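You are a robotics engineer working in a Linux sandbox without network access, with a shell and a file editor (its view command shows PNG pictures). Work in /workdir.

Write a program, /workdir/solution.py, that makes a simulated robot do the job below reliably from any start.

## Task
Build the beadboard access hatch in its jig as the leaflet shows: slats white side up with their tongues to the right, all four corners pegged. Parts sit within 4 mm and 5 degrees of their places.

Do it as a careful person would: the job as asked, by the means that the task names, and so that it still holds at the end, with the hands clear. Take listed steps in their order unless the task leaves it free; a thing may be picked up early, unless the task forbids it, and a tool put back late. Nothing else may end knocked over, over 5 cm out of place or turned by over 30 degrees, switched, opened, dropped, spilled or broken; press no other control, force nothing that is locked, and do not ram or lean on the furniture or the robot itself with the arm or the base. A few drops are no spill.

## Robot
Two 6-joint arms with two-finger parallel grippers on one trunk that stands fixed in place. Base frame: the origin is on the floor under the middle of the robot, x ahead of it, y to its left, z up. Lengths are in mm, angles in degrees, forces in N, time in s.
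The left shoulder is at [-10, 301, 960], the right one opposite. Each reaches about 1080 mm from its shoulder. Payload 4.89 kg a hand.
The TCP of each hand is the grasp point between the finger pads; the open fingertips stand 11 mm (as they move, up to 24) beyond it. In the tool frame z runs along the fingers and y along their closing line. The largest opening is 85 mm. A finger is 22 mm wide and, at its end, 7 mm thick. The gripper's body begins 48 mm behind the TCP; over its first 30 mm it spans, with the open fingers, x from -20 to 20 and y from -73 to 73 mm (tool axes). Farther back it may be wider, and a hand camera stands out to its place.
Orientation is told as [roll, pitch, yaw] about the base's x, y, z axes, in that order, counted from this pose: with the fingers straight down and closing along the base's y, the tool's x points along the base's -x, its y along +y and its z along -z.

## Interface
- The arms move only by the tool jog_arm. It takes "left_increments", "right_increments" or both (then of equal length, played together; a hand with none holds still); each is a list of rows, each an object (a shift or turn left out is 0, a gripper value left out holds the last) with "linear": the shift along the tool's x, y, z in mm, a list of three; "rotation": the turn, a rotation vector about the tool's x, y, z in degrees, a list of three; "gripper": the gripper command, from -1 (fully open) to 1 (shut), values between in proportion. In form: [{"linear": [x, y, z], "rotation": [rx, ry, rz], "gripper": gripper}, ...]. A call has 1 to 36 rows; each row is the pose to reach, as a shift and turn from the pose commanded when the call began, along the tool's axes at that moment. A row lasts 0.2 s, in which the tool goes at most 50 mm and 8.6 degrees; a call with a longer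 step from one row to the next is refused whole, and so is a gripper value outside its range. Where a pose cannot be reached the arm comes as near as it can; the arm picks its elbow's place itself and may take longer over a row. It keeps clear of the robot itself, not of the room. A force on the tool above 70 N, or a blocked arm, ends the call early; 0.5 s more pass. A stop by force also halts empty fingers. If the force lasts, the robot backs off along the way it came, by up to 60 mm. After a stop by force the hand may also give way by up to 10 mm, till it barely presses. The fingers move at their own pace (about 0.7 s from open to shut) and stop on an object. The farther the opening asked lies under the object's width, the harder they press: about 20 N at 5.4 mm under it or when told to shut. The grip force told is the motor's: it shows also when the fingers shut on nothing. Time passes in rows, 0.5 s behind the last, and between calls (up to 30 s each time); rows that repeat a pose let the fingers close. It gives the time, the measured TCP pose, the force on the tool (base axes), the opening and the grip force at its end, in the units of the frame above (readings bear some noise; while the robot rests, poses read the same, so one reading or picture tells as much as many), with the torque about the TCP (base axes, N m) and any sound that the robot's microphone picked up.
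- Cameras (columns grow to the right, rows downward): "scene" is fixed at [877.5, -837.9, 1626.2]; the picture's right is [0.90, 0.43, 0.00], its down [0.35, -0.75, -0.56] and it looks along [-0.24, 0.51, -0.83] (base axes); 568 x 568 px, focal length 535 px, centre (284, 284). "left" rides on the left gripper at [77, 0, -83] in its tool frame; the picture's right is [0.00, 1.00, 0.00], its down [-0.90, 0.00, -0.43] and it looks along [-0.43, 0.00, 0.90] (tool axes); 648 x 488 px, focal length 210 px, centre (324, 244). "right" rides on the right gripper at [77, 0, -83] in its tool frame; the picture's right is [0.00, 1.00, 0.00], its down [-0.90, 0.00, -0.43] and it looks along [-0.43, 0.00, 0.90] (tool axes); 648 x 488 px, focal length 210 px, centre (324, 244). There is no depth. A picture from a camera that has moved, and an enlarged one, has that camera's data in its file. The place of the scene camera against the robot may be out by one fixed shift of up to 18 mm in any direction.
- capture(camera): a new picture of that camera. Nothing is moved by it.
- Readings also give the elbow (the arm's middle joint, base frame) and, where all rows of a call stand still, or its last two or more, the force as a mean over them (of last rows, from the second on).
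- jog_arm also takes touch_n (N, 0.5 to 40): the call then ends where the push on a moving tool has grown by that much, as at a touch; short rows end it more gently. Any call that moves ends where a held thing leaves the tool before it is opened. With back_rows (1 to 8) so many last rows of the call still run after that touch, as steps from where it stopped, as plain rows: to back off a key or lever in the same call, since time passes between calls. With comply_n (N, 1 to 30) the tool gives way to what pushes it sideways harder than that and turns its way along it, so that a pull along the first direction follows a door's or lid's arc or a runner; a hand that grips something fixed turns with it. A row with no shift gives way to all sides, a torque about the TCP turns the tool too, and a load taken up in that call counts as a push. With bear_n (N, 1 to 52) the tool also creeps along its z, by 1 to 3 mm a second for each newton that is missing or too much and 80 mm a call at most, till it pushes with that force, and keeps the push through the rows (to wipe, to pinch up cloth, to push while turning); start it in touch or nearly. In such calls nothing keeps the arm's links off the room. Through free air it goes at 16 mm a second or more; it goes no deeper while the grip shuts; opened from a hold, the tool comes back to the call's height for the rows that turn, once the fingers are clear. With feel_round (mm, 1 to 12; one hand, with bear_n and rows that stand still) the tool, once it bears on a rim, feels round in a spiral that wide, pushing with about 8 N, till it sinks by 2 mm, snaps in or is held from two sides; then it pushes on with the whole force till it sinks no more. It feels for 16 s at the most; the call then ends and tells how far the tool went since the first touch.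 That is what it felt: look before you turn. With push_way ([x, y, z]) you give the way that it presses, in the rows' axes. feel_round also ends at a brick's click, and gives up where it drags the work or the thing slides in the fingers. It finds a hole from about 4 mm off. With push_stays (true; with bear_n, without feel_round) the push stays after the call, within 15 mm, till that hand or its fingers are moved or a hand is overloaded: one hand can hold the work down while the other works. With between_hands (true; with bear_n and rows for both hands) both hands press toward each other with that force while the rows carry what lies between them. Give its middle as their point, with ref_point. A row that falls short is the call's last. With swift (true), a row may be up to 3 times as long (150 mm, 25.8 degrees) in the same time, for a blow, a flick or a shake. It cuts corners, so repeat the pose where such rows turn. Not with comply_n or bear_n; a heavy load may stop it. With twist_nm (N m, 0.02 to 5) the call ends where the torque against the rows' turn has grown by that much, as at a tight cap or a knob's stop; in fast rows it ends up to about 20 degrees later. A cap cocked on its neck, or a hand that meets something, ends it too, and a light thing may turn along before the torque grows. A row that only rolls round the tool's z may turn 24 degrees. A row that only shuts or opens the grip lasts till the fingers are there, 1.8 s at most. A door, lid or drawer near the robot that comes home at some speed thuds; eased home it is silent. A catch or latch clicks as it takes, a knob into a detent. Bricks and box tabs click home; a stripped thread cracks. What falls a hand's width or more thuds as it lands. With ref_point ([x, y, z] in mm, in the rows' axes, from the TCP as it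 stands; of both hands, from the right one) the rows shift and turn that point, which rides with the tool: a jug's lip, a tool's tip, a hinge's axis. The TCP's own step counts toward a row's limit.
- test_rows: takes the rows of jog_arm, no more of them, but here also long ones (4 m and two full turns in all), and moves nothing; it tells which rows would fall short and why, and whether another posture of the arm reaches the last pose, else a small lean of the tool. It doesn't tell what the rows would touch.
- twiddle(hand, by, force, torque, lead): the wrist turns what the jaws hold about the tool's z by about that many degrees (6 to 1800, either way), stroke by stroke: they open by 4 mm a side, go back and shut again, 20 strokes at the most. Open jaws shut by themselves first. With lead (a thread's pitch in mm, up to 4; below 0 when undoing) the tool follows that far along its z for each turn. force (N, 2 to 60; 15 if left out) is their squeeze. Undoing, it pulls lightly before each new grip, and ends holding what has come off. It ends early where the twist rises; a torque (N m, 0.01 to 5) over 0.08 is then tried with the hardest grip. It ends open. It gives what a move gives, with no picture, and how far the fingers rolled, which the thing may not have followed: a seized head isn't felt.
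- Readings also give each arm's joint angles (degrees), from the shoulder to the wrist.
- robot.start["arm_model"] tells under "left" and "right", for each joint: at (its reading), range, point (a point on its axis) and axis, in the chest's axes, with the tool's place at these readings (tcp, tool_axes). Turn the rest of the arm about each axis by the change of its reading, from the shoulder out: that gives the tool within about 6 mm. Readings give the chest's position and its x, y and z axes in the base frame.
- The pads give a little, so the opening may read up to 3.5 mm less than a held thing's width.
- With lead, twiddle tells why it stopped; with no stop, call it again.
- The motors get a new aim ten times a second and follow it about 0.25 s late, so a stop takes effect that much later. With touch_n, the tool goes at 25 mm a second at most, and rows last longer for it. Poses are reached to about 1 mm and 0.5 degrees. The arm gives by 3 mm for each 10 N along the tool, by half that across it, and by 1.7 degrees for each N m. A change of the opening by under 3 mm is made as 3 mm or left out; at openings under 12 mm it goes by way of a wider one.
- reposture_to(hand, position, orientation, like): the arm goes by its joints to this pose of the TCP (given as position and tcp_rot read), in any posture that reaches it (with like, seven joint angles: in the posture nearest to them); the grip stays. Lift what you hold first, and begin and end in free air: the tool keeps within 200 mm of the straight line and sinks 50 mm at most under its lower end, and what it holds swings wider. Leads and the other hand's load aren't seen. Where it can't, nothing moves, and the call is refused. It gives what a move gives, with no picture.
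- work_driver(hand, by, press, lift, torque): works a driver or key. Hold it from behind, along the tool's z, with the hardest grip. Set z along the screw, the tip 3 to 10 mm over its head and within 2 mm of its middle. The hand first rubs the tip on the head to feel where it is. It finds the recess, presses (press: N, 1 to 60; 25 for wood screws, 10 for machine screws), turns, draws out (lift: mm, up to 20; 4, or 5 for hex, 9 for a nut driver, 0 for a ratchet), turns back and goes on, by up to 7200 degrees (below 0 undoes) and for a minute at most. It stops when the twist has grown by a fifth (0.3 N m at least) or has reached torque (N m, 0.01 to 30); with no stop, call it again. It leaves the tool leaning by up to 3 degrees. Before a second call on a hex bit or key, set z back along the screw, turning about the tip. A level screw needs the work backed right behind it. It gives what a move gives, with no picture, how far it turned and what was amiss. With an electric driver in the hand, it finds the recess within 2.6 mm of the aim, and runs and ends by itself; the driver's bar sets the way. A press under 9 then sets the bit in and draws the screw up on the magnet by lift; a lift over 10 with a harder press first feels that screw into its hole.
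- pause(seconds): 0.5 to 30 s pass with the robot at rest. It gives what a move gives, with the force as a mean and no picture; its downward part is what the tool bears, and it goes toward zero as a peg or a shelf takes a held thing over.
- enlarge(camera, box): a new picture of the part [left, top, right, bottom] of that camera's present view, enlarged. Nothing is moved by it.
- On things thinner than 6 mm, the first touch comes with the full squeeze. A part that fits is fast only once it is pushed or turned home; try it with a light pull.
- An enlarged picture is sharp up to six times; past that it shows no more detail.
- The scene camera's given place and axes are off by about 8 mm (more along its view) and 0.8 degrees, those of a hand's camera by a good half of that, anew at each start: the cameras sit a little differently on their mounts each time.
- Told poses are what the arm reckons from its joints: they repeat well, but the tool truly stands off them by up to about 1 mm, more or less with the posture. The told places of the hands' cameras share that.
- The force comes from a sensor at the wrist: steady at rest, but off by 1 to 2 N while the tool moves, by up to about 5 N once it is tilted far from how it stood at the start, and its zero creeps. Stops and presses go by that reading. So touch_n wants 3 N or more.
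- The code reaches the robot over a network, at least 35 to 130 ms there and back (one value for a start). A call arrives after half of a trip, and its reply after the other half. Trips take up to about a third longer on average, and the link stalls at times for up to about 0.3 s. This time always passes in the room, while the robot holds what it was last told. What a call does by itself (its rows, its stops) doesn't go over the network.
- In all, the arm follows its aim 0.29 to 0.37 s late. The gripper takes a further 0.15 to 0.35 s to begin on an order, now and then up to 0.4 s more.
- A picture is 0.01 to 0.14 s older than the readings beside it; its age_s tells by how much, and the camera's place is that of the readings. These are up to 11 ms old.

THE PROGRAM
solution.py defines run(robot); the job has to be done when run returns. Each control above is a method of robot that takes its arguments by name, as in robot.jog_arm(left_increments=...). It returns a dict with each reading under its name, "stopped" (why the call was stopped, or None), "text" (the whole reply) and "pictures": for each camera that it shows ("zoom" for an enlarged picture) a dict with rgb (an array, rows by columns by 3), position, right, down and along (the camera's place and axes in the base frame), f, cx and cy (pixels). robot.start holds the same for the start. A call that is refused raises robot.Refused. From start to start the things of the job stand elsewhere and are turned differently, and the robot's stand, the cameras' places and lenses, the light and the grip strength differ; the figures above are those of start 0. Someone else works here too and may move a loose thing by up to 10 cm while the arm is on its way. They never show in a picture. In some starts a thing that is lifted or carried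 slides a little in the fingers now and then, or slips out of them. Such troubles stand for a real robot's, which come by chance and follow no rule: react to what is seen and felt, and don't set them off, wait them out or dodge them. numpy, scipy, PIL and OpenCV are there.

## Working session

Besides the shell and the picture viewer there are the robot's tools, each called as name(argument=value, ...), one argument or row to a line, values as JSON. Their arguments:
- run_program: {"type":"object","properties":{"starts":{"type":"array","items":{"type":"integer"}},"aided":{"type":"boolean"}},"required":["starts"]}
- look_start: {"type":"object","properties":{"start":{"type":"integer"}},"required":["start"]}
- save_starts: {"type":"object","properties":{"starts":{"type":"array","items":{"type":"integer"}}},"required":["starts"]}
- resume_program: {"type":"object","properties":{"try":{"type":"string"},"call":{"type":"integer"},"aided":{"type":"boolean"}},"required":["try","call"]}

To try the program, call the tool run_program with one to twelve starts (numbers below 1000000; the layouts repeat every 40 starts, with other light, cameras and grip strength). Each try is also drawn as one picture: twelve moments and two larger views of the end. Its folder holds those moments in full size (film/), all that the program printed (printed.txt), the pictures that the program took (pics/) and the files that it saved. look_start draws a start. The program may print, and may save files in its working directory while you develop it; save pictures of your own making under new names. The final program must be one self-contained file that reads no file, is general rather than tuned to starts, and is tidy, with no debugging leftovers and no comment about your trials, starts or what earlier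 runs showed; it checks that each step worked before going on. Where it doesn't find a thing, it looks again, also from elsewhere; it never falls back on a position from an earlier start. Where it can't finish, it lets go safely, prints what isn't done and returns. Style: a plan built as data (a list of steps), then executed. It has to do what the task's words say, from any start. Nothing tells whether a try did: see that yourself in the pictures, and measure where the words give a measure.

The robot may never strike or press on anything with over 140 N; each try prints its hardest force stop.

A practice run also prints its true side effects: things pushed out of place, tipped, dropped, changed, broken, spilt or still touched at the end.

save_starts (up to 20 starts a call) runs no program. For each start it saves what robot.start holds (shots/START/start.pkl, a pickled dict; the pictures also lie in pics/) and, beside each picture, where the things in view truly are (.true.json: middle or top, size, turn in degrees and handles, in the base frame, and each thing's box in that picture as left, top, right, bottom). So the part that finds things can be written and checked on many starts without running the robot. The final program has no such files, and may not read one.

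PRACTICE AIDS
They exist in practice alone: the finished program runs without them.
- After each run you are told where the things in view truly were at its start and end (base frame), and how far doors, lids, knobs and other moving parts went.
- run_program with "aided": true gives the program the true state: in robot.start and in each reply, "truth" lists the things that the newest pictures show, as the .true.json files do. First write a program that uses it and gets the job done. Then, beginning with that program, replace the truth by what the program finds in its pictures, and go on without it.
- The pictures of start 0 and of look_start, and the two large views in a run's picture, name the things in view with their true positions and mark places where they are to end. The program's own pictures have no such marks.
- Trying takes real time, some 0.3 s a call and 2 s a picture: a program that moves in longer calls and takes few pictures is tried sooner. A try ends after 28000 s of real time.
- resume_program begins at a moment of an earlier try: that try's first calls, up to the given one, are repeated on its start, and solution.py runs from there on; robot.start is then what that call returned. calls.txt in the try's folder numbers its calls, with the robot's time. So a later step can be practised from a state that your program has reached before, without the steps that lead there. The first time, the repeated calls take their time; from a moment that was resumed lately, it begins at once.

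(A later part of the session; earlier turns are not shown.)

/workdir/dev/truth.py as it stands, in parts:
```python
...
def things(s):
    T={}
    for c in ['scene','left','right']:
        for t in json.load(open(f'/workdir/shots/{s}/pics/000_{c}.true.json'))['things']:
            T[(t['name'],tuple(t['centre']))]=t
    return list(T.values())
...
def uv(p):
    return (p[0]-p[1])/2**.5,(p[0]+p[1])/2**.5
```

```bash
cd /workdir && cat src/b_arm.py src/c_view.py
```

```text
# ---------------------------------------------------------------- the arm

class Trouble(Exception):
    """A step did not work out."""


def tip_length(gap):
    """How far the fingertips stand beyond the TCP at this opening."""
    return np.interp(gap, [0, 15, 30, 47, 55, 65, 85], [24.1, 24.5, 23.7, 21.7, 20.3, 17.9, 11.2])


class Arm:
    def __init__(self, robot, side):
        self.robot, self.side = robot, side
        self.model = robot.start["arm_model"][side]
        self.chest = shift(*robot.start["chest position"])
        self.chest[:3, :3] = np.transpose(robot.start["chest axes"])
        self.read(robot.start)

    def read(self, reply):
        side = self.side
        self.pose = shift(*reply[side + "_position"])
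        self.pose[:3, :3] = Rotation.from_euler("xyz", reply[side + "_tcp_rot"], degrees=True).as_matrix()
        self.pose = self.pose @ FINGERS_DOWN
        self.force = np.array(reply.get(side + "_mean force") or reply[side + "_wrist_force"])
        self.gap = reply[side + "_finger_gap"]
        self.stopped = reply["stopped"]

    def forward(self, joints):
        """The tool's pose at these joint angles, and its Jacobian."""
        T, lines = self.chest, []
        for angle, point, axis in zip(joints - self.model["at"], self.model["point"], self.model["axis"]):
            lines.append((apply(T, point), T[:3, :3] @ axis))
            T = T @ shift(*point) @ turn(*np.multiply(axis, angle)) @ shift(*np.negative(point))
        tool = shift(*self.model["tcp"])
        tool[:3, :3] = np.transpose(self.model["tool_axes"])
        T = T @ tool
        points, axes = np.array(lines).transpose(1, 0, 2)
        return T, np.hstack([np.radians(np.cross(axes, T[:3, 3] - points)), axes]).T

    def reaches(self, target):
        """Whether the arm gets there with a bent elbow and its joints well within their ranges."""
        joints = np.array(self.model["at"], float)
        for _ in range(40):
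            T, J = self.forward(joints)
            miss = np.r_[target[:3, 3] - T[:3, 3], rotation_of(target @ inverse(T))]
            if np.abs(miss).max() < 0.3:
                break
            step = np.linalg.solve(J.T @ J + 0.002 * np.eye(len(joints)), J.T @ miss)
            joints += step * min(1.0, 25 / np.abs(step).max())
            joints[3] = max(joints[3], 8.0)
        else:
            return False
        joints[-1] = (joints[-1] + 180) % 360 - 180
        low, high = np.transpose(self.model["range"])
        inside = (joints > low + 6) & (joints < high - 6) | (low == high)
        return bool(inside.all() and joints[3] > 16 and 30 < joints[5] < 150)

    def yaw_of(self, T):
        """The tool's yaw, counted so that the wrist does not pass its end stop."""
        x, y = T[:2, 3] - apply(self.chest, self.model["point"][0])[:2]
        middle = np.degrees(np.arctan2(y, x) - np.arcsin(min(1.0, 134 / np.hypot(x, y))))
        return (heading(T @ FINGERS_DOWN) - middle + 180) % 360 - 180 + middle

    def between(self, A, B, pace):
        """Poses on the straight way from A to B, at most `pace` mm and 8 degrees apart."""
        yaws = self.yaw_of(A), self.yaw_of(B)
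        leans = [turn(z=-yaw) @ shift(*-T[:3, 3]) @ T for yaw, T in zip(yaws, (A, B))]
        lean = rotation_of(inverse(leans[0]) @ leans[1])
        way = B[:3, 3] - A[:3, 3]
        count = int(max(np.linalg.norm(way) / pace, (abs(yaws[1] - yaws[0]) + np.linalg.norm(lean)) / 8)) + 1
        return [shift(*A[:3, 3] + s * way) @ turn(z=yaws[0] + s * (yaws[1] - yaws[0])) @ leans[0] @ turn(*s * lean)
                for s in np.arange(1, count + 1) / count]

    def jog(self, poses, gap=None, **options):
        """One call through these poses; tells whether it ran to its end."""
        rows = []
        for T in poses:
            step = inverse(self.pose) @ T
            rows.append({"linear": step[:3, 3].tolist(), "rotation": rotation_of(step).tolist()})
            if gap is not None:
                rows[-1]["gripper"] = float(np.clip(1 - gap / 42.5, -1, 1))
        self.read(self.robot.jog_arm(**{self.side + "_increments": rows}, **options))
        return not self.stopped

    def move(self, *targets, pace=45.0, gap=None, **options):
        """Goes straight from target to target; tells whether it arrived without a stop."""
        poses = [self.pose]
        for target in targets:
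            poses += self.between(poses[-1], target, pace)
        poses = poses[1:] + poses[-1:]
        while len(poses) > 36:
            if not self.jog(poses[:30], gap, **options):
                return False
            poses = poses[30:]
            poses[:1] = self.between(self.pose, poses[0], pace)
        return self.jog(poses, gap, **options)

    def settle(self, target):
        """Takes out what is left of the way to the target."""
        for _ in range(3):
            distance, angle = apart(self.pose, target)
            if distance < 0.25 and angle < 0.15:
                break
            self.move(target)

    def open_to(self, gap):
        return self.jog([self.pose] * 3, gap)
# ---------------------------------------------------------------- pictures

BRIGHT = np.array([1.0, 1.0, 1.0]) / 3
BLUE = np.array([-1.0, 0.0, 1.0])
CAMERA_ON_TOOL = np.array([77.0, 0.0, -83.0])


class View:
    """A picture of the hand's camera, with the camera's pose and what the fingers hide."""

    def __init__(self, picture, tool, gap, mount=np.eye(4), offset=np.zeros(3)):
        self.rgb = np.asarray(picture["rgb"], np.float32)
        self.f, self.centre = picture["f"], np.array([picture["cx"], picture["cy"]])
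        self.tool, self.gap = tool, gap
        self.told = shift(*picture["position"] - offset)
        self.told[:3, :3] = np.transpose([picture["right"], picture["down"], picture["along"]])
        self.camera = self.told
        self.clear = np.ones(self.rgb.shape[:2], np.float32)
        self.clear[[0, -1], :] = self.clear[:, [0, -1]] = 0
        self.camera = self.told @ mount
        tip, half = tip_length(gap), gap / 2
        for side in (-1, 1):
            pad = box_corners((-12, 12.5), (side * (half - 1), side * (half + 10)), (tip - 40, tip + 1))
            knuckle = box_corners((-14, 15), (side * (half - 1), side * (half + 27)), (tip - 50, tip - 33))
            root = box_corners((-20, 21), (side * 3, side * 76), (-68, -62))
            self.hide(apply(tool, pad))
            self.hide(apply(tool, np.vstack([knuckle, root])))
        self.hide(apply(tool, box_corners((-20, 21), (-76, 76), (-68, -46))))

    def hide(self, corners):
        hull = cv2.convexHull(np.round(self.project(corners)).clip(-9999, 9999).astype(np.int32))
        cv2.fillConvexPoly(self.clear, hull, 0.0)

    def project(self, points, camera=None):
        camera = self.camera if camera is None else camera
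        q = (np.asarray(points, float) - camera[:3, 3]) @ camera[:3, :3]
        return q[..., :2] / np.maximum(q[..., 2:], 1e-3) * self.f + self.centre

    def on_level(self, pixel, z):
        """Where the ray of a pixel meets the height z."""
        ray = self.camera[:3, :3] @ np.r_[(np.asarray(pixel) - self.centre) / self.f, 1.0]
        return self.camera[:3, 3] + ray * (z - self.camera[2, 3]) / min(ray[2], -0.05)

    def read(self, layer, pixels):
        grid = (pixels - 0.5).clip(-9, 9999).astype(np.float32)
        grid = grid.reshape(-1, pixels.shape[-2], 2)
        values = cv2.remap(layer, grid[..., 0], grid[..., 1], cv2.INTER_LINEAR)
        return values.reshape(pixels.shape[:-1] + layer.shape[2:])

    def colours(self, points):
        """The colours at these points, and which of them are in sight."""
        pixels = self.project(points)
        return self.read(self.rgb, pixels), self.read(self.clear, pixels) > 0.99

    def from_above(self, z):
        """The picture laid out on the level z: colours, what is in sight, points and cell size."""
        height = self.camera[2, 3] - z
        cell = max(1.5, height / 130)
        middle = self.on_level(self.centre - [0, 0.25 * self.f], z)
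        steps = np.arange(-1.6 * height, 1.6 * height, cell)
        x, y = np.meshgrid(middle[0] + steps, middle[1] + steps)
        points = np.dstack([x, y, np.full_like(x, z)])
        return *self.colours(points), points, cell


class Outline:
    """Points along a thing's edges, each with the colour that drops across it outward."""

    def __init__(self):
        self.rows = []

    def line(self, a, b, profile, colour=BRIGHT, spacing=4.0):
        """An edge with the thing on its left; the outermost (offset, z) of the profile is what shows."""
        a, b = np.array(a, float), np.array(b, float)
        length = np.linalg.norm(b - a)
        along = (b - a) / length
        out = np.array([along[1], -along[0]])
        profile = (list(profile) * 3)[:3]
        for s in np.linspace(2.5, length - 2.5, max(2, int(length / spacing))):
            choices = [[*a + along * s + out * offset, z] for offset, z in profile]
            self.rows.append((choices, [*along, 0], [*out, 0], colour, False))
        return self

    def polygon(self, corners, profile, colour=BRIGHT, spacing=4.0):
        for a, b in zip(corners, corners[1:] + corners[:1]):
            self.line(a, b, profile, colour, spacing)
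        return self

    def hole(self, centre, radius, colour=BRIGHT):
        for angle in np.linspace(0, 2 * np.pi, 16, endpoint=False):
            out = -np.array([np.cos(angle), np.sin(angle), 0])
            self.rows.append(([centre - radius * out] * 3, [-out[1], out[0], 0], out, colour, True))
        return self

    def done(self):
        self.choices, self.along, self.out, self.colour, self.small = (np.array(c) for c in zip(*self.rows))
        return self

    def facing(self, view, pose, reach):
        """The edge points as the view has them: place on the thing, outward direction in the picture, colour."""
        pixels = view.project(apply(pose, self.choices))
        along = view.project(apply(pose, self.choices[:, 0] + self.along)) - pixels[:, 0]
        out = view.project(apply(pose, self.choices[:, 0] + self.out)) - pixels[:, 0]
        normal = along[:, ::-1] * [1, -1] / (np.linalg.norm(along, axis=1, keepdims=True) + 1e-9)
        normal *= np.sign((normal * out).sum(1, keepdims=True))
        outermost = np.einsum("nkc,nc->nk", pixels, normal).argmax(1)
        use = ~self.small | (reach <= 3.0)
        return self.choices[np.arange(len(normal)), outermost][use], normal[use], self.colour[use]


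def edges_near(view, outline, pose, reach):
    """Looks across the outline for its edges, up to `reach` mm either way.

    Gives the points on the thing, the directions, the pixels found, the strengths and the pixels per mm.
    """
    points, normal, colour = outline.facing(view, pose, reach)
    scale = view.f / max(40.0, (inverse(view.camera) @ pose)[2, 3])
    span = int(2 * max(1.5, reach * scale)) + 3
    offsets = np.arange(-span, span + 1) / 2
    pixels = view.project(apply(pose, points))
    across = pixels[:, None] + offsets[None, :, None] * normal[:, None]
    seen = view.read(view.clear, across).min(1) > 0.99
    points, normal, colour, pixels, across = (a[seen] for a in (points, normal, colour, pixels, across))
    if not len(points):
        return points, normal, pixels, np.zeros(0), scale
    beside = normal[:, None, ::-1] * [1, -1]
    levels = np.einsum("nkc,nc->nk", sum(view.read(view.rgb, across + s * beside) for s in (-1, 0, 1)) / 3, colour)
    drop = (levels[:, :-4] + levels[:, 1:-3] - levels[:, 3:-1] - levels[:, 4:]) / 2
    offsets = offsets[2:-2]
    best = (drop * np.exp(-0.5 * (offsets / offsets[-1]) ** 2)).argmax(1).clip(1, len(offsets) - 2)
    rows = np.arange(len(best))
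    before, peak, after = (drop[rows, best + k] for k in (-1, 0, 1))
    fine = ((before - after) / np.minimum(before - 2 * peak + after, -1e-6) / 4).clip(-0.5, 0.5)
    return points, normal, pixels + (offsets[best] + fine)[:, None] * normal, peak, scale


def fit(outline, views, place, spread, reaches, mount=None):
    """Fits numbers, each expected within its `spread` of zero, so that the outline lies on the pictures' edges.

    `place` makes the thing's pose from the numbers and `mount` the camera's seat, if that is sought too.
    Gives the numbers and the share of the edge points in sight that lie on an edge.
    """
    spread = np.array(spread, float)
    numbers, support = np.zeros(len(spread)), 0.0
    for reach in reaches:
        found = [edges_near(view, outline, place(numbers), reach) for view in views]
        strengths = np.concatenate([f[3] for f in found])
        if len(strengths) < 12:
            return numbers, 0.0
        usual = max(8.0, np.percentile(strengths, 70))
        weights = (strengths / (0.5 * usual)).clip(0, 1)

        def misses(values):
            pose, parts = place(values), []
            for view, (points, normal, pixels, _, _) in zip(views, found):
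                camera = view.told @ mount(values) if mount else None
                parts.append(((view.project(apply(pose, points), camera) - pixels) * normal).sum(1))
            return np.concatenate(parts)

        tolerance = max(0.3, 0.2 * reach * found[0][4])
        for widen in (3.0, 1.5, 1.0, 1.0):
            miss = misses(numbers)
            J = np.transpose([(misses(numbers + step) - miss) / 0.01 for step in 0.01 * np.eye(len(spread))])
            trust = weights / (1 + (miss / (widen * tolerance)) ** 2) ** 2 / (3 * tolerance) ** 2
            numbers -= np.linalg.solve(J.T @ (J * trust[:, None]) + np.diag(spread ** -2),
                                       J.T @ (trust * miss) + numbers / spread ** 2)
        if mount:
            for view in views:
                view.camera = view.told @ mount(numbers)
        near = np.abs(misses(numbers)) < max(0.7, 0.6 * found[0][4])
        support = np.mean(near & (strengths > max(5.0, 0.2 * usual)))
    return numbers, support


def refine(outline, views, pose, spread, reaches):
    """The pose with which the outline fits the pictures best, and how well it does."""
    numbers, support = fit(outline, views, lambda six: pose @ nudge(six), np.maximum(spread, 1e-3), reaches)
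    return pose @ nudge(numbers), support


def best_places(layer, points, cell, weight, radius, yaws, count):
    """Slides and turns a pattern, weight(x, y), over a layer laid out from above; gives the best poses."""
    steps = np.arange(-int(radius / cell), int(radius / cell) + 1) * cell
    x, y = np.meshgrid(steps, steps)
    scores = []
    for yaw in np.radians(yaws):
        kernel = weight(x * np.cos(yaw) + y * np.sin(yaw), y * np.cos(yaw) - x * np.sin(yaw))
        kernel = np.where(kernel > 0, kernel / kernel[kernel > 0].sum(), kernel / -kernel[kernel < 0].sum())
        scores.append(cv2.filter2D(layer.astype(np.float32), -1, kernel.astype(np.float32),
                                   borderType=cv2.BORDER_CONSTANT))
    score, which, poses = np.max(scores, 0), np.argmax(scores, 0), []
    for _ in range(count):
        at = np.unravel_index(score.argmax(), score.shape)
        if score[at] <= 0:
            break
        poses.append(shift(*points[at]) @ turn(z=yaws[which[at]]))
        x, y = np.moveaxis(apply(inverse(poses[-1]), points)[..., :2], -1, 0)
        score[(np.abs(x) < 0.6 * radius) & (np.abs(y) < 28)] = -1
    return poses


def within(x, y, xs, ys):
    return (x > xs[0]) & (x < xs[1]) & (y > ys[0]) & (y < ys[1])
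```

```bash
cd /workdir && cat dev/truth.py dev/data.py dev/collect.py dev/jigdims.py dev/head.py dev/mont.py; ls runs runs/007_start42 runs/007_start42/pics
```

```text
import json,pickle,numpy as np
def things(s):
    T={}
    for c in ['scene','left','right']:
        for t in json.load(open(f'/workdir/shots/{s}/pics/000_{c}.true.json'))['things']:
            T[(t['name'],tuple(t['centre']))]=t
    return list(T.values())
def start(s): return pickle.load(open(f'/workdir/shots/{s}/start.pkl','rb'))
def uv(p):
    return (p[0]-p[1])/2**.5,(p[0]+p[1])/2**.5
import pickle,glob
def load(s,run='007'): 
    d=pickle.load(open(f'/workdir/runs/{run}_start{s}/log.pkl','rb')); d['by']={l['name']:l for l in d['log']}; return d
STARTS=[42,46,57,67,72,76,71,50,61,79,43,78]
def run(robot):
    L, A = Arm(robot,'left'), Arm(robot,'right')
    uv=lambda p:((p[0]-p[1])/2**.5,(p[0]+p[1])/2**.5)
    S=[uv(t['centre']) for t in robot.start['truth'] if 'slat' in t['name'] and t['centre'][2]==755 and t['yaw']==45]
    du=round((np.median([s[0] for s in S])-975)/50)*50
    dv=min(range(-150,151,50),key=lambda d:sum(min(min(abs(s[1]-265-77.1*k-d) for k in range(4)),6) for s in S))
    J=turn(z=-45)@shift(523+du,421.3+dv,752)
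    print('stand',du,dv)
    L.move(at_height(L.pose,1100),hand_at(300,520,1150))
    log=[]
    def shot(name,T,gap=None):
        if not A.reaches(T): print(name,'unreachable'); return
        A.move(T,gap=gap); e0=inverse(T)@A.pose
        if name in('cal0','bars'):
            A.move(T); e1=inverse(T)@A.pose; A.move(T); e2=inverse(T)@A.pose
            print(name,*[(e[:3,3].round(2).tolist(),rotation_of(e).round(2).tolist()) for e in (e0,e1,e2)])
        r=robot.capture(camera='right')
        log.append(dict(name=name,pic=r['pictures']['right'],tool=A.pose,gap=A.gap,truth=r['truth']))
    A.move(at_height(A.pose,1060))
    shot('survey',hand_at(620,-200,1060))
    shot('bars',J@hand_at(-160,0,300,0))
    shot('cal0',J@hand_at(140,0,150,0))
    shot('cal1',J@hand_at(125,30,130,90))
    shot('pegs',J@hand_at(170,-130,170,90))
    shot('cal2',J@hand_at(50,0,120,180,25))
    shot('slats',J@hand_at(300,-30,180,180,25))
    shot('cal3',J@hand_at(125,-60,120,-90,25))
    pickle.dump(dict(log=log,J=J),open('log.pkl','wb'))
import sys; sys.path.insert(0,'/workdir/dev')
from data import *
for f in ['dev/head.py','src/a_geometry.py','src/b_arm.py','src/c_view.py']: exec(open('/workdir/'+f).read())
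np.set_printoptions(precision=2,suppress=True,linewidth=200)
def prof(top): return [(0,top-1),(-1,top),(0,1)]
def make(p):
    o=Outline(); g=[]
    def add(n): g.extend([n]*(len(o.rows)-len(g)))
    x0,x1,w,f,fe,e,ow,sx0,sx1,sy,sr,sz=p
    o.line((x0,-w),(x1,-w),prof(7),BLUE); add('pl_near'); o.line((x1,-w),(x1,w),prof(7),BLUE); add('pl_right')
    o.line((x1,w),(x0,w),prof(7),BLUE); add('pl_far'); o.line((x0,w),(x0,-w),prof(7),BLUE); add('pl_left')
    o.line((0,-f+8),(0,f-8),prof(10),BLUE); add('f_left'); o.line((fe,-f),(8,-f),prof(10),BLUE); add('f_near'); o.line((8,f),(fe,f),prof(10),BLUE); add('f_far')
    o.line((fe,-ow+2),(fe,-f),prof(10),BLUE,2); add('fe_near'); o.line((fe,f),(fe,ow-2),prof(10),BLUE,2); add('fe_far')
    bp=[(0,-1),(-1,0),(0,-11)]
    o.line((fe+8,-ow),(e,-ow),bp,-BLUE); add('b_near'); o.line((e,-ow),(e,ow),bp,-BLUE); add('b_end'); o.line((e,ow),(fe+8,ow),bp,-BLUE); add('b_far')
    for k,(x,y) in enumerate([(sx0,-sy),(sx0,sy),(sx1,-sy),(sx1,sy)]): o.hole(np.array([x,y,sz]),sr,BLUE); add(f's{k}')
    return o.done(),np.array(g)

P=np.array([46,202,63.5,110.6,196,293,128.6,-9,187,119.6,3.6,10.3])
VV={}
for s in STARTS:
    d=load(s); V=[]
    for n in ['cal0','cal1','cal2','cal3']:
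        l=d['by'][n]; off=l['pic']['position']-apply(l['tool'],CAMERA_ON_TOOL) if sys.argv[1]=='tcp' else np.zeros(3)
        V.append(View(l['pic'],l['tool'],85,offset=off))
    VV[s]=V,d['J']
for it in range(5):
    o,g=make(P); acc={}; sc_=[]
    for s,(V,J) in VV.items():
        place=lambda x:J@shift(*x[:3])@turn(z=x[3])
        for v in V: v.camera=v.told
        x,sup=fit(o,V,place,[20,20,10,3,6,6,6,1,1,1],[12,8,4,3,2,1.5],mount=lambda x:nudge(x[4:]))
        allm=[]
        for v in V:
            for name in np.unique(g):
                oo=Outline(); oo.rows=[r for r,k in zip(o.rows,g) if k==name]; oo.done()
                pts,nrm,pix,st,sc=edges_near(v,oo,place(x),2.5 if name[0]=='s' else 3.5)
                if len(pts)>3:
                    m=((pix-v.project(apply(place(x),pts)))*nrm).sum(1); allm+=list(m)
                    acc.setdefault(name,[]).append(np.median(m)/sc)
                    if name[0]=='s' and len(pts)==16:
                        acc.setdefault(name+'x',[]).append(2*np.mean(m*oo.out[:,0])/sc); acc.setdefault(name+'y',[]).append(2*np.mean(m*oo.out[:,1])/sc)
        if it==4: print(s,x,round(sup,2),'mad',np.median(np.abs(allm)).round(3))
    M={k:np.median(v) for k,v in acc.items()}
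    P+=[-M['pl_left']+M['f_left'],M['pl_right']-M['f_left'],(M['pl_near']+M['pl_far'])/2,-(M['f_near']+M['f_far'])/2,(M['fe_near']+M['fe_far'])/2,M['b_end'],(M['b_near']+M['b_far'])/2,
        (M['s0x']+M['s1x'])/2,(M['s2x']+M['s3x'])/2,(M['s1y']+M['s3y']-M['s0y']-M['s2y'])/4,-np.mean([M[f's{k}'] for k in range(4)]),0]
    print(P)
for k,v in acc.items(): print(k,np.median(v).round(2),np.std(v).round(2),end=' | ')
import pickle
import cv2
import numpy as np
from scipy.spatial.transform import Rotation
import sys
from PIL import Image
out=sys.argv[1]; cols=int(sys.argv[2]); fs=sys.argv[3:]
ims=[Image.open(f).convert('RGB') for f in fs]
w=max(i.width for i in ims); h=max(i.height for i in ims)
M=Image.new('RGB',(w*cols,h*((len(ims)+cols-1)//cols)))
for k,i in enumerate(ims): M.paste(i,((k%cols)*w,(k//cols)*h))
M.save(out)
runs:
003_start1
004_start1
005_start1
006_start1
007_start42
007_start43
007_start46
007_start50
007_start57
007_start61
007_start67
007_start71
007_start72
007_start76
007_start78
007_start79
008_start1

runs/007_start42:
calls.txt
film
film.png
log.pkl
pics
printed.txt
solution.py

runs/007_start42/pics:
000_left.json
000_left.png
000_right.json
000_right.png
000_scene.json
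000_scene.png
005_right.json
005_right.png
010_right.json
010_right.png
014_right.json
014_right.png
017_right.json
017_right.png
019_right.json
019_right.png
022_right.json
022_right.png
024_right.json
024_right.png
027_right.json
027_right.png
```

```bash
cd /workdir && python3 dev/mont.py /tmp/m.png 3 runs/007_start42/pics/0{05,10,14,17,19,22,24,27}_right.png start0/pics/000_scene.png; python3 -c "
import sys; sys.path.insert(0,'dev')
from truth import *
for t in things(0): print(t)
"; cat runs/007_start42/calls.txt | head -40
```

```text
{'name': 'grooved stile', 'centre': [387.0, -114.0, 752.0], 'size': [45.0, 220.0, 24.0], 'yaw': 38.0, 'tilt': 0, 'foot_top_z': [740.0, 764.0], 'box': [468, 57, 637, 185]}
{'name': 'tenoned rail', 'centre': [544.0, -37.0, 752.0], 'size': [212.0, 45.0, 24.0], 'yaw': -46.0, 'tilt': 0, 'foot_top_z': [740.0, 764.0], 'box': [489, 173, 615, 261]}
{'name': 'grooved stile', 'centre': [483.0, -82.0, 752.0], 'size': [45.0, 220.0, 24.0], 'yaw': 51.0, 'tilt': 0, 'foot_top_z': [740.0, 764.0], 'box': [475, 126, 619, 243]}
{'name': 'tenoned rail', 'centre': [628.0, -6.0, 752.0], 'size': [212.0, 45.0, 24.0], 'yaw': -44.0, 'tilt': 0, 'foot_top_z': [740.0, 764.0], 'box': [491, 218, 605, 294]}
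{'name': 'beadboard slat', 'centre': [877.0, -572.0, 755.0], 'size': [47.0, 145.0, 10.0], 'yaw': 45.0, 'tilt': 0, 'foot_top_z': [750.0, 760.0], 'box': [259, 324, 309, 363]}
{'name': 'button peg', 'centre': [613.0, -281.0, 757.0], 'size': [15.0, 15.0, 34.0], 'yaw': 121.0, 'tilt': 0, 'foot_top_z': [740.0, 774.0], 'box': [411, 250, 422, 262]}
{'name': 'beadboard slat', 'centre': [931.0, -518.0, 755.0], 'size': [47.0, 145.0, 10.0], 'yaw': 45.0, 'tilt': 0, 'foot_top_z': [750.0, 760.0], 'box': [281, 340, 331, 376]}
{'name': 'button peg', 'centre': [598.0, -361.0, 757.0], 'size': [15.0, 15.0, 34.0], 'yaw': 171.0, 'tilt': 0, 'foot_top_z': [740.0, 774.0], 'box': [374, 244, 383, 255]}
{'name': 'beadboard slat', 'centre': [986.0, -464.0, 755.0], 'size': [47.0, 145.0, 10.0], 'yaw': 45.0, 'tilt': 0, 'foot_top_z': [750.0, 760.0], 'box': [302, 354, 350, 387]}
{'name': 'button peg', 'centre': [679.0, -455.0, 757.0], 'size': [15.0, 15.0, 34.0], 'yaw': 125.0, 'tilt': 0, 'foot_top_z': [740.0, 774.0], 'box': [326, 276, 333, 289]}
{'name': 'beadboard slat', 'centre': [1040.0, -409.0, 755.0], 'size': [47.0, 145.0, 10.0], 'yaw': 45.0, 'tilt': 0, 'foot_top_z': [750.0, 760.0], 'box': [321, 367, 369, 398]}
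{'name': 'button peg', 'centre': [729.0, -488.0, 757.0], 'size': [15.0, 15.0, 34.0], 'yaw': 149.0, 'tilt': 0, 'foot_top_z': [740.0, 774.0], 'box': [311, 295, 318, 307]}
{'name': 'leaflet', 'centre': [925.0, 18.0, 873.0], 'size': [420.0, 193.0, 265.0], 'yaw': -52.0, 'tilt': 0, 'foot_top_z': [740.0, 1005.0], 'box': [416, 292, 648, 488]}
1 3.7 s jog_arm
2 4.8 s jog_arm
3 8.0 s jog_arm
4 8.1 s capture
5 10.2 s jog_arm
6 12.2 s jog_arm
7 13.3 s jog_arm
8 13.4 s capture
9 15.9 s jog_arm
10 17.0 s jog_arm
11 18.1 s jog_arm
12 18.2 s capture
13 21.5 s jog_arm
14 21.6 s capture
15 23.5 s jog_arm
16 23.6 s capture
17 27.5 s jog_arm
18 27.6 s capture
19 29.7 s jog_arm
20 29.8 s capture
21 37.5 s jog_arm
22 37.6 s capture
```

View /tmp/m.png

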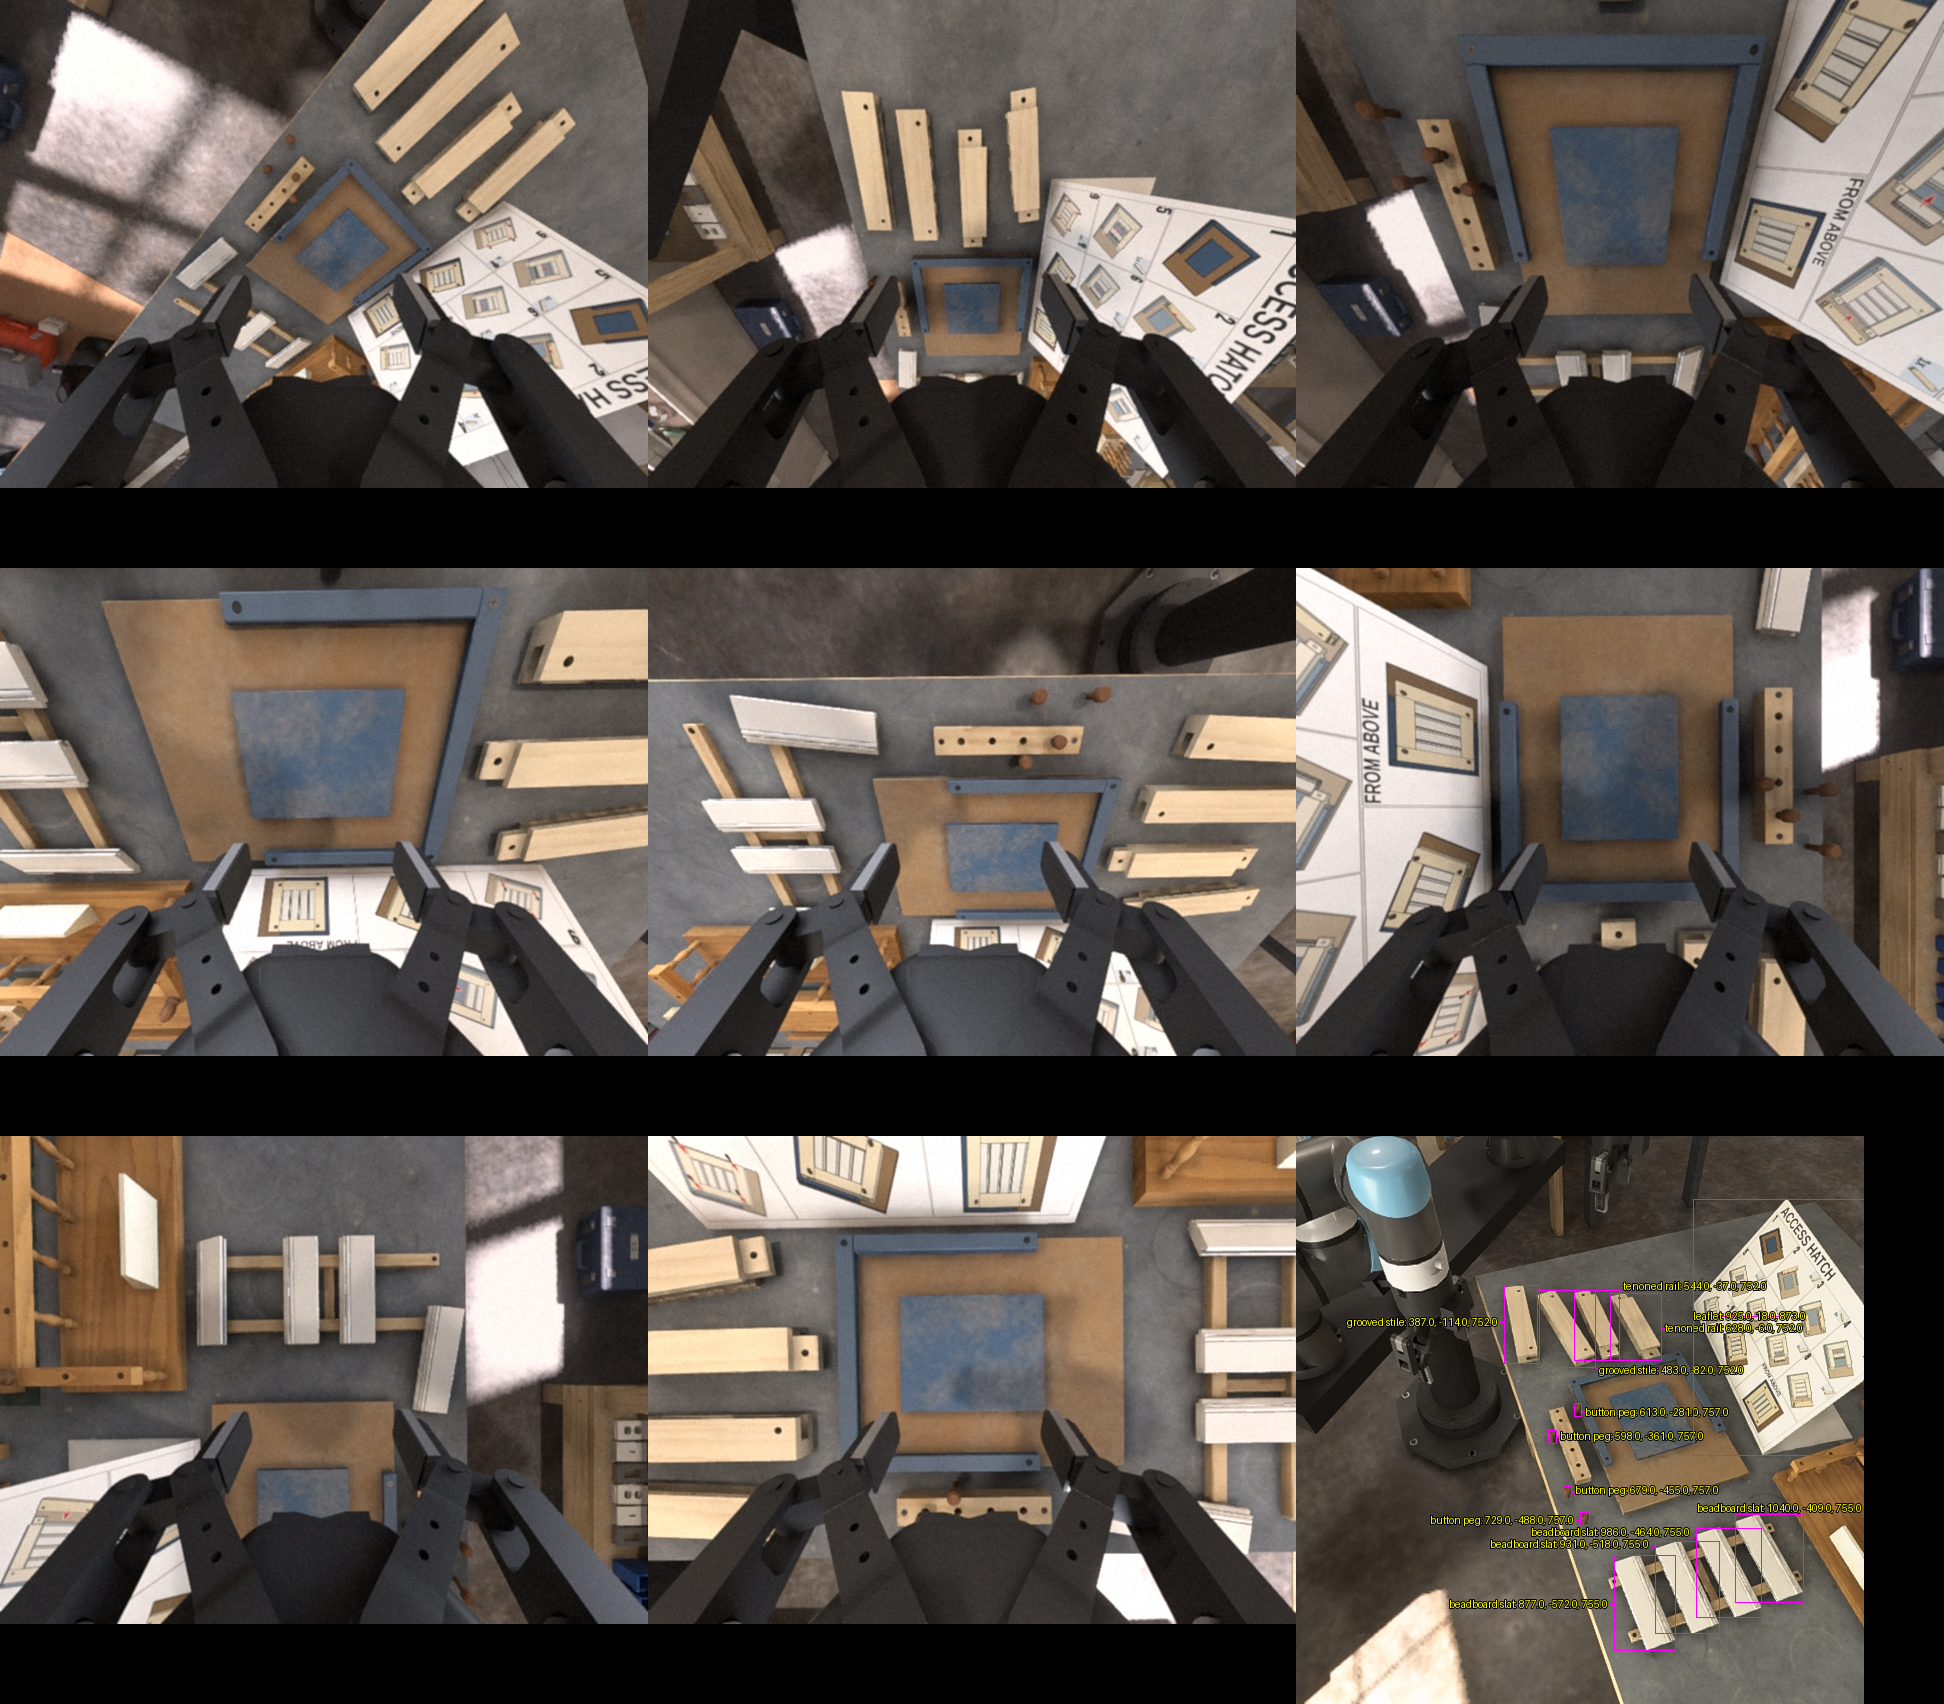

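```bash
cd /workdir && cat > dev/lay.py <<'E'
import sys; sys.path.insert(0,'/workdir/dev')
from truth import *
def stand(s):
    S=[uv(t['centre']) for t in things(s) if 'slat' in t['name'] and t['centre'][2]==755 and t['yaw']==45]
    du=round((np.median([s[0] for s in S])-975)/50)*50
    dv=min(range(-150,151,50),key=lambda d:sum(min(min(abs(s[1]-265-77.1*k-d) for k in range(4)),6) for s in S))
    return du,dv
def tojig(p,du,dv):
    u,v=uv(p); return u-525.3-du,v-420.3-dv,p[2]-752
if __name__=='__main__':
  for s in range(40):
    du,dv=stand(s); T=things(s)
    sl=sorted([(round(np.hypot(t['centre'][0]-60,t['centre'][1]+420)),*np.round(tojig(t['centre'],du,dv)).astype(int).tolist(),int(t['tilt'])) for t in T if 'slat' in t['name']])
    lf=[t for t in T if t['name']=='leaflet'][0]
    print(s,du,dv,' '.join('%d(%d,%d,t%d)'%(a[0],a[1],a[2],a[4]) for a in sl),'| leaf',np.round(tojig(lf['centre'],du,dv))[:2],lf['yaw']+45)
E
python3 dev/lay.py
```

```text
0 50 -50 831(449,-155,t0) 876(449,-78,t0) 927(450,-1,t0) 980(449,76,t0) | leaf [ 66. 297.] -7.0
1 0 0 821(450,-155,t0) 871(449,-78,t0) 926(450,-1,t0) 1009(448,109,t0) | leaf [ -8. 256.] 4.0
2 0 0 724(352,-190,t5) 871(449,-78,t0) 926(450,-1,t0) 1024(451,127,t19) | leaf [ 33. 244.] 0.0
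3 0 50 797(381,-165,t6) 907(450,-78,t0) 963(450,-1,t0) 1023(450,76,t0) | leaf [  5. 288.] -8.0
4 50 -50 831(449,-155,t0) 876(449,-78,t0) 927(450,-1,t0) 980(449,76,t0) | leaf [ -2. 294.] 7.0
5 0 0 764(383,-164,t6) 871(449,-78,t0) 926(450,-1,t0) 990(451,83,t0) | leaf [-13. 290.] -6.0
6 0 50 853(449,-155,t0) 900(449,-87,t0) 963(449,-1,t0) 1023(450,76,t0) | leaf [ 22. 285.] -3.0
7 50 0 798(391,-181,t7) 909(450,-78,t0) 961(449,-1,t0) 1017(450,76,t0) | leaf [-28. 268.] -8.0
8 0 0 821(450,-155,t0) 871(449,-78,t0) 926(450,-1,t0) 983(449,76,t0) | leaf [ 49. 268.] 0.0
9 0 0 821(450,-155,t0) 871(449,-78,t0) 926(450,-1,t0) 983(449,76,t0) | leaf [ 42. 292.] 7.0
10 -50 100 852(450,-155,t0) 910(450,-78,t0) 970(450,-1,t0) 1033(450,76,t0) | leaf [  8. 247.] -2.0
11 0 0 770(393,-167,t8) 871(449,-78,t0) 926(450,-1,t0) 983(449,76,t0) | leaf [ -1. 292.] 6.0
12 50 0 860(449,-155,t0) 909(450,-78,t0) 961(449,-1,t0) 1017(450,76,t0) | leaf [  2. 292.] 5.0
13 0 50 853(450,-156,t0) 907(450,-78,t0) 963(450,-1,t0) 1004(393,95,t8) | leaf [  9. 264.] 1.0
14 50 0 754(345,-193,t5) 909(450,-78,t0) 961(449,-1,t0) 1017(450,76,t0) | leaf [ 44. 259.] 6.0
15 0 50 853(449,-155,t0) 907(450,-78,t0) 962(449,-2,t0) 1018(392,113,t7) | leaf [ 70. 265.] -6.0
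16 50 -50 831(449,-155,t0) 882(449,-70,t0) 927(450,-1,t0) 933(391,66,t7) | leaf [-25. 287.] -2.0Traceback (most recent call last):
  File "/workdir/dev/lay.py", line 14, in <module>
    lf=[t for t in T if t['name']=='leaflet'][0]
       ~~~~~~~~~~~~~~~~~~~~~~~~~~~~~~~~~~~~~~^^^
IndexError: list index out of range
```

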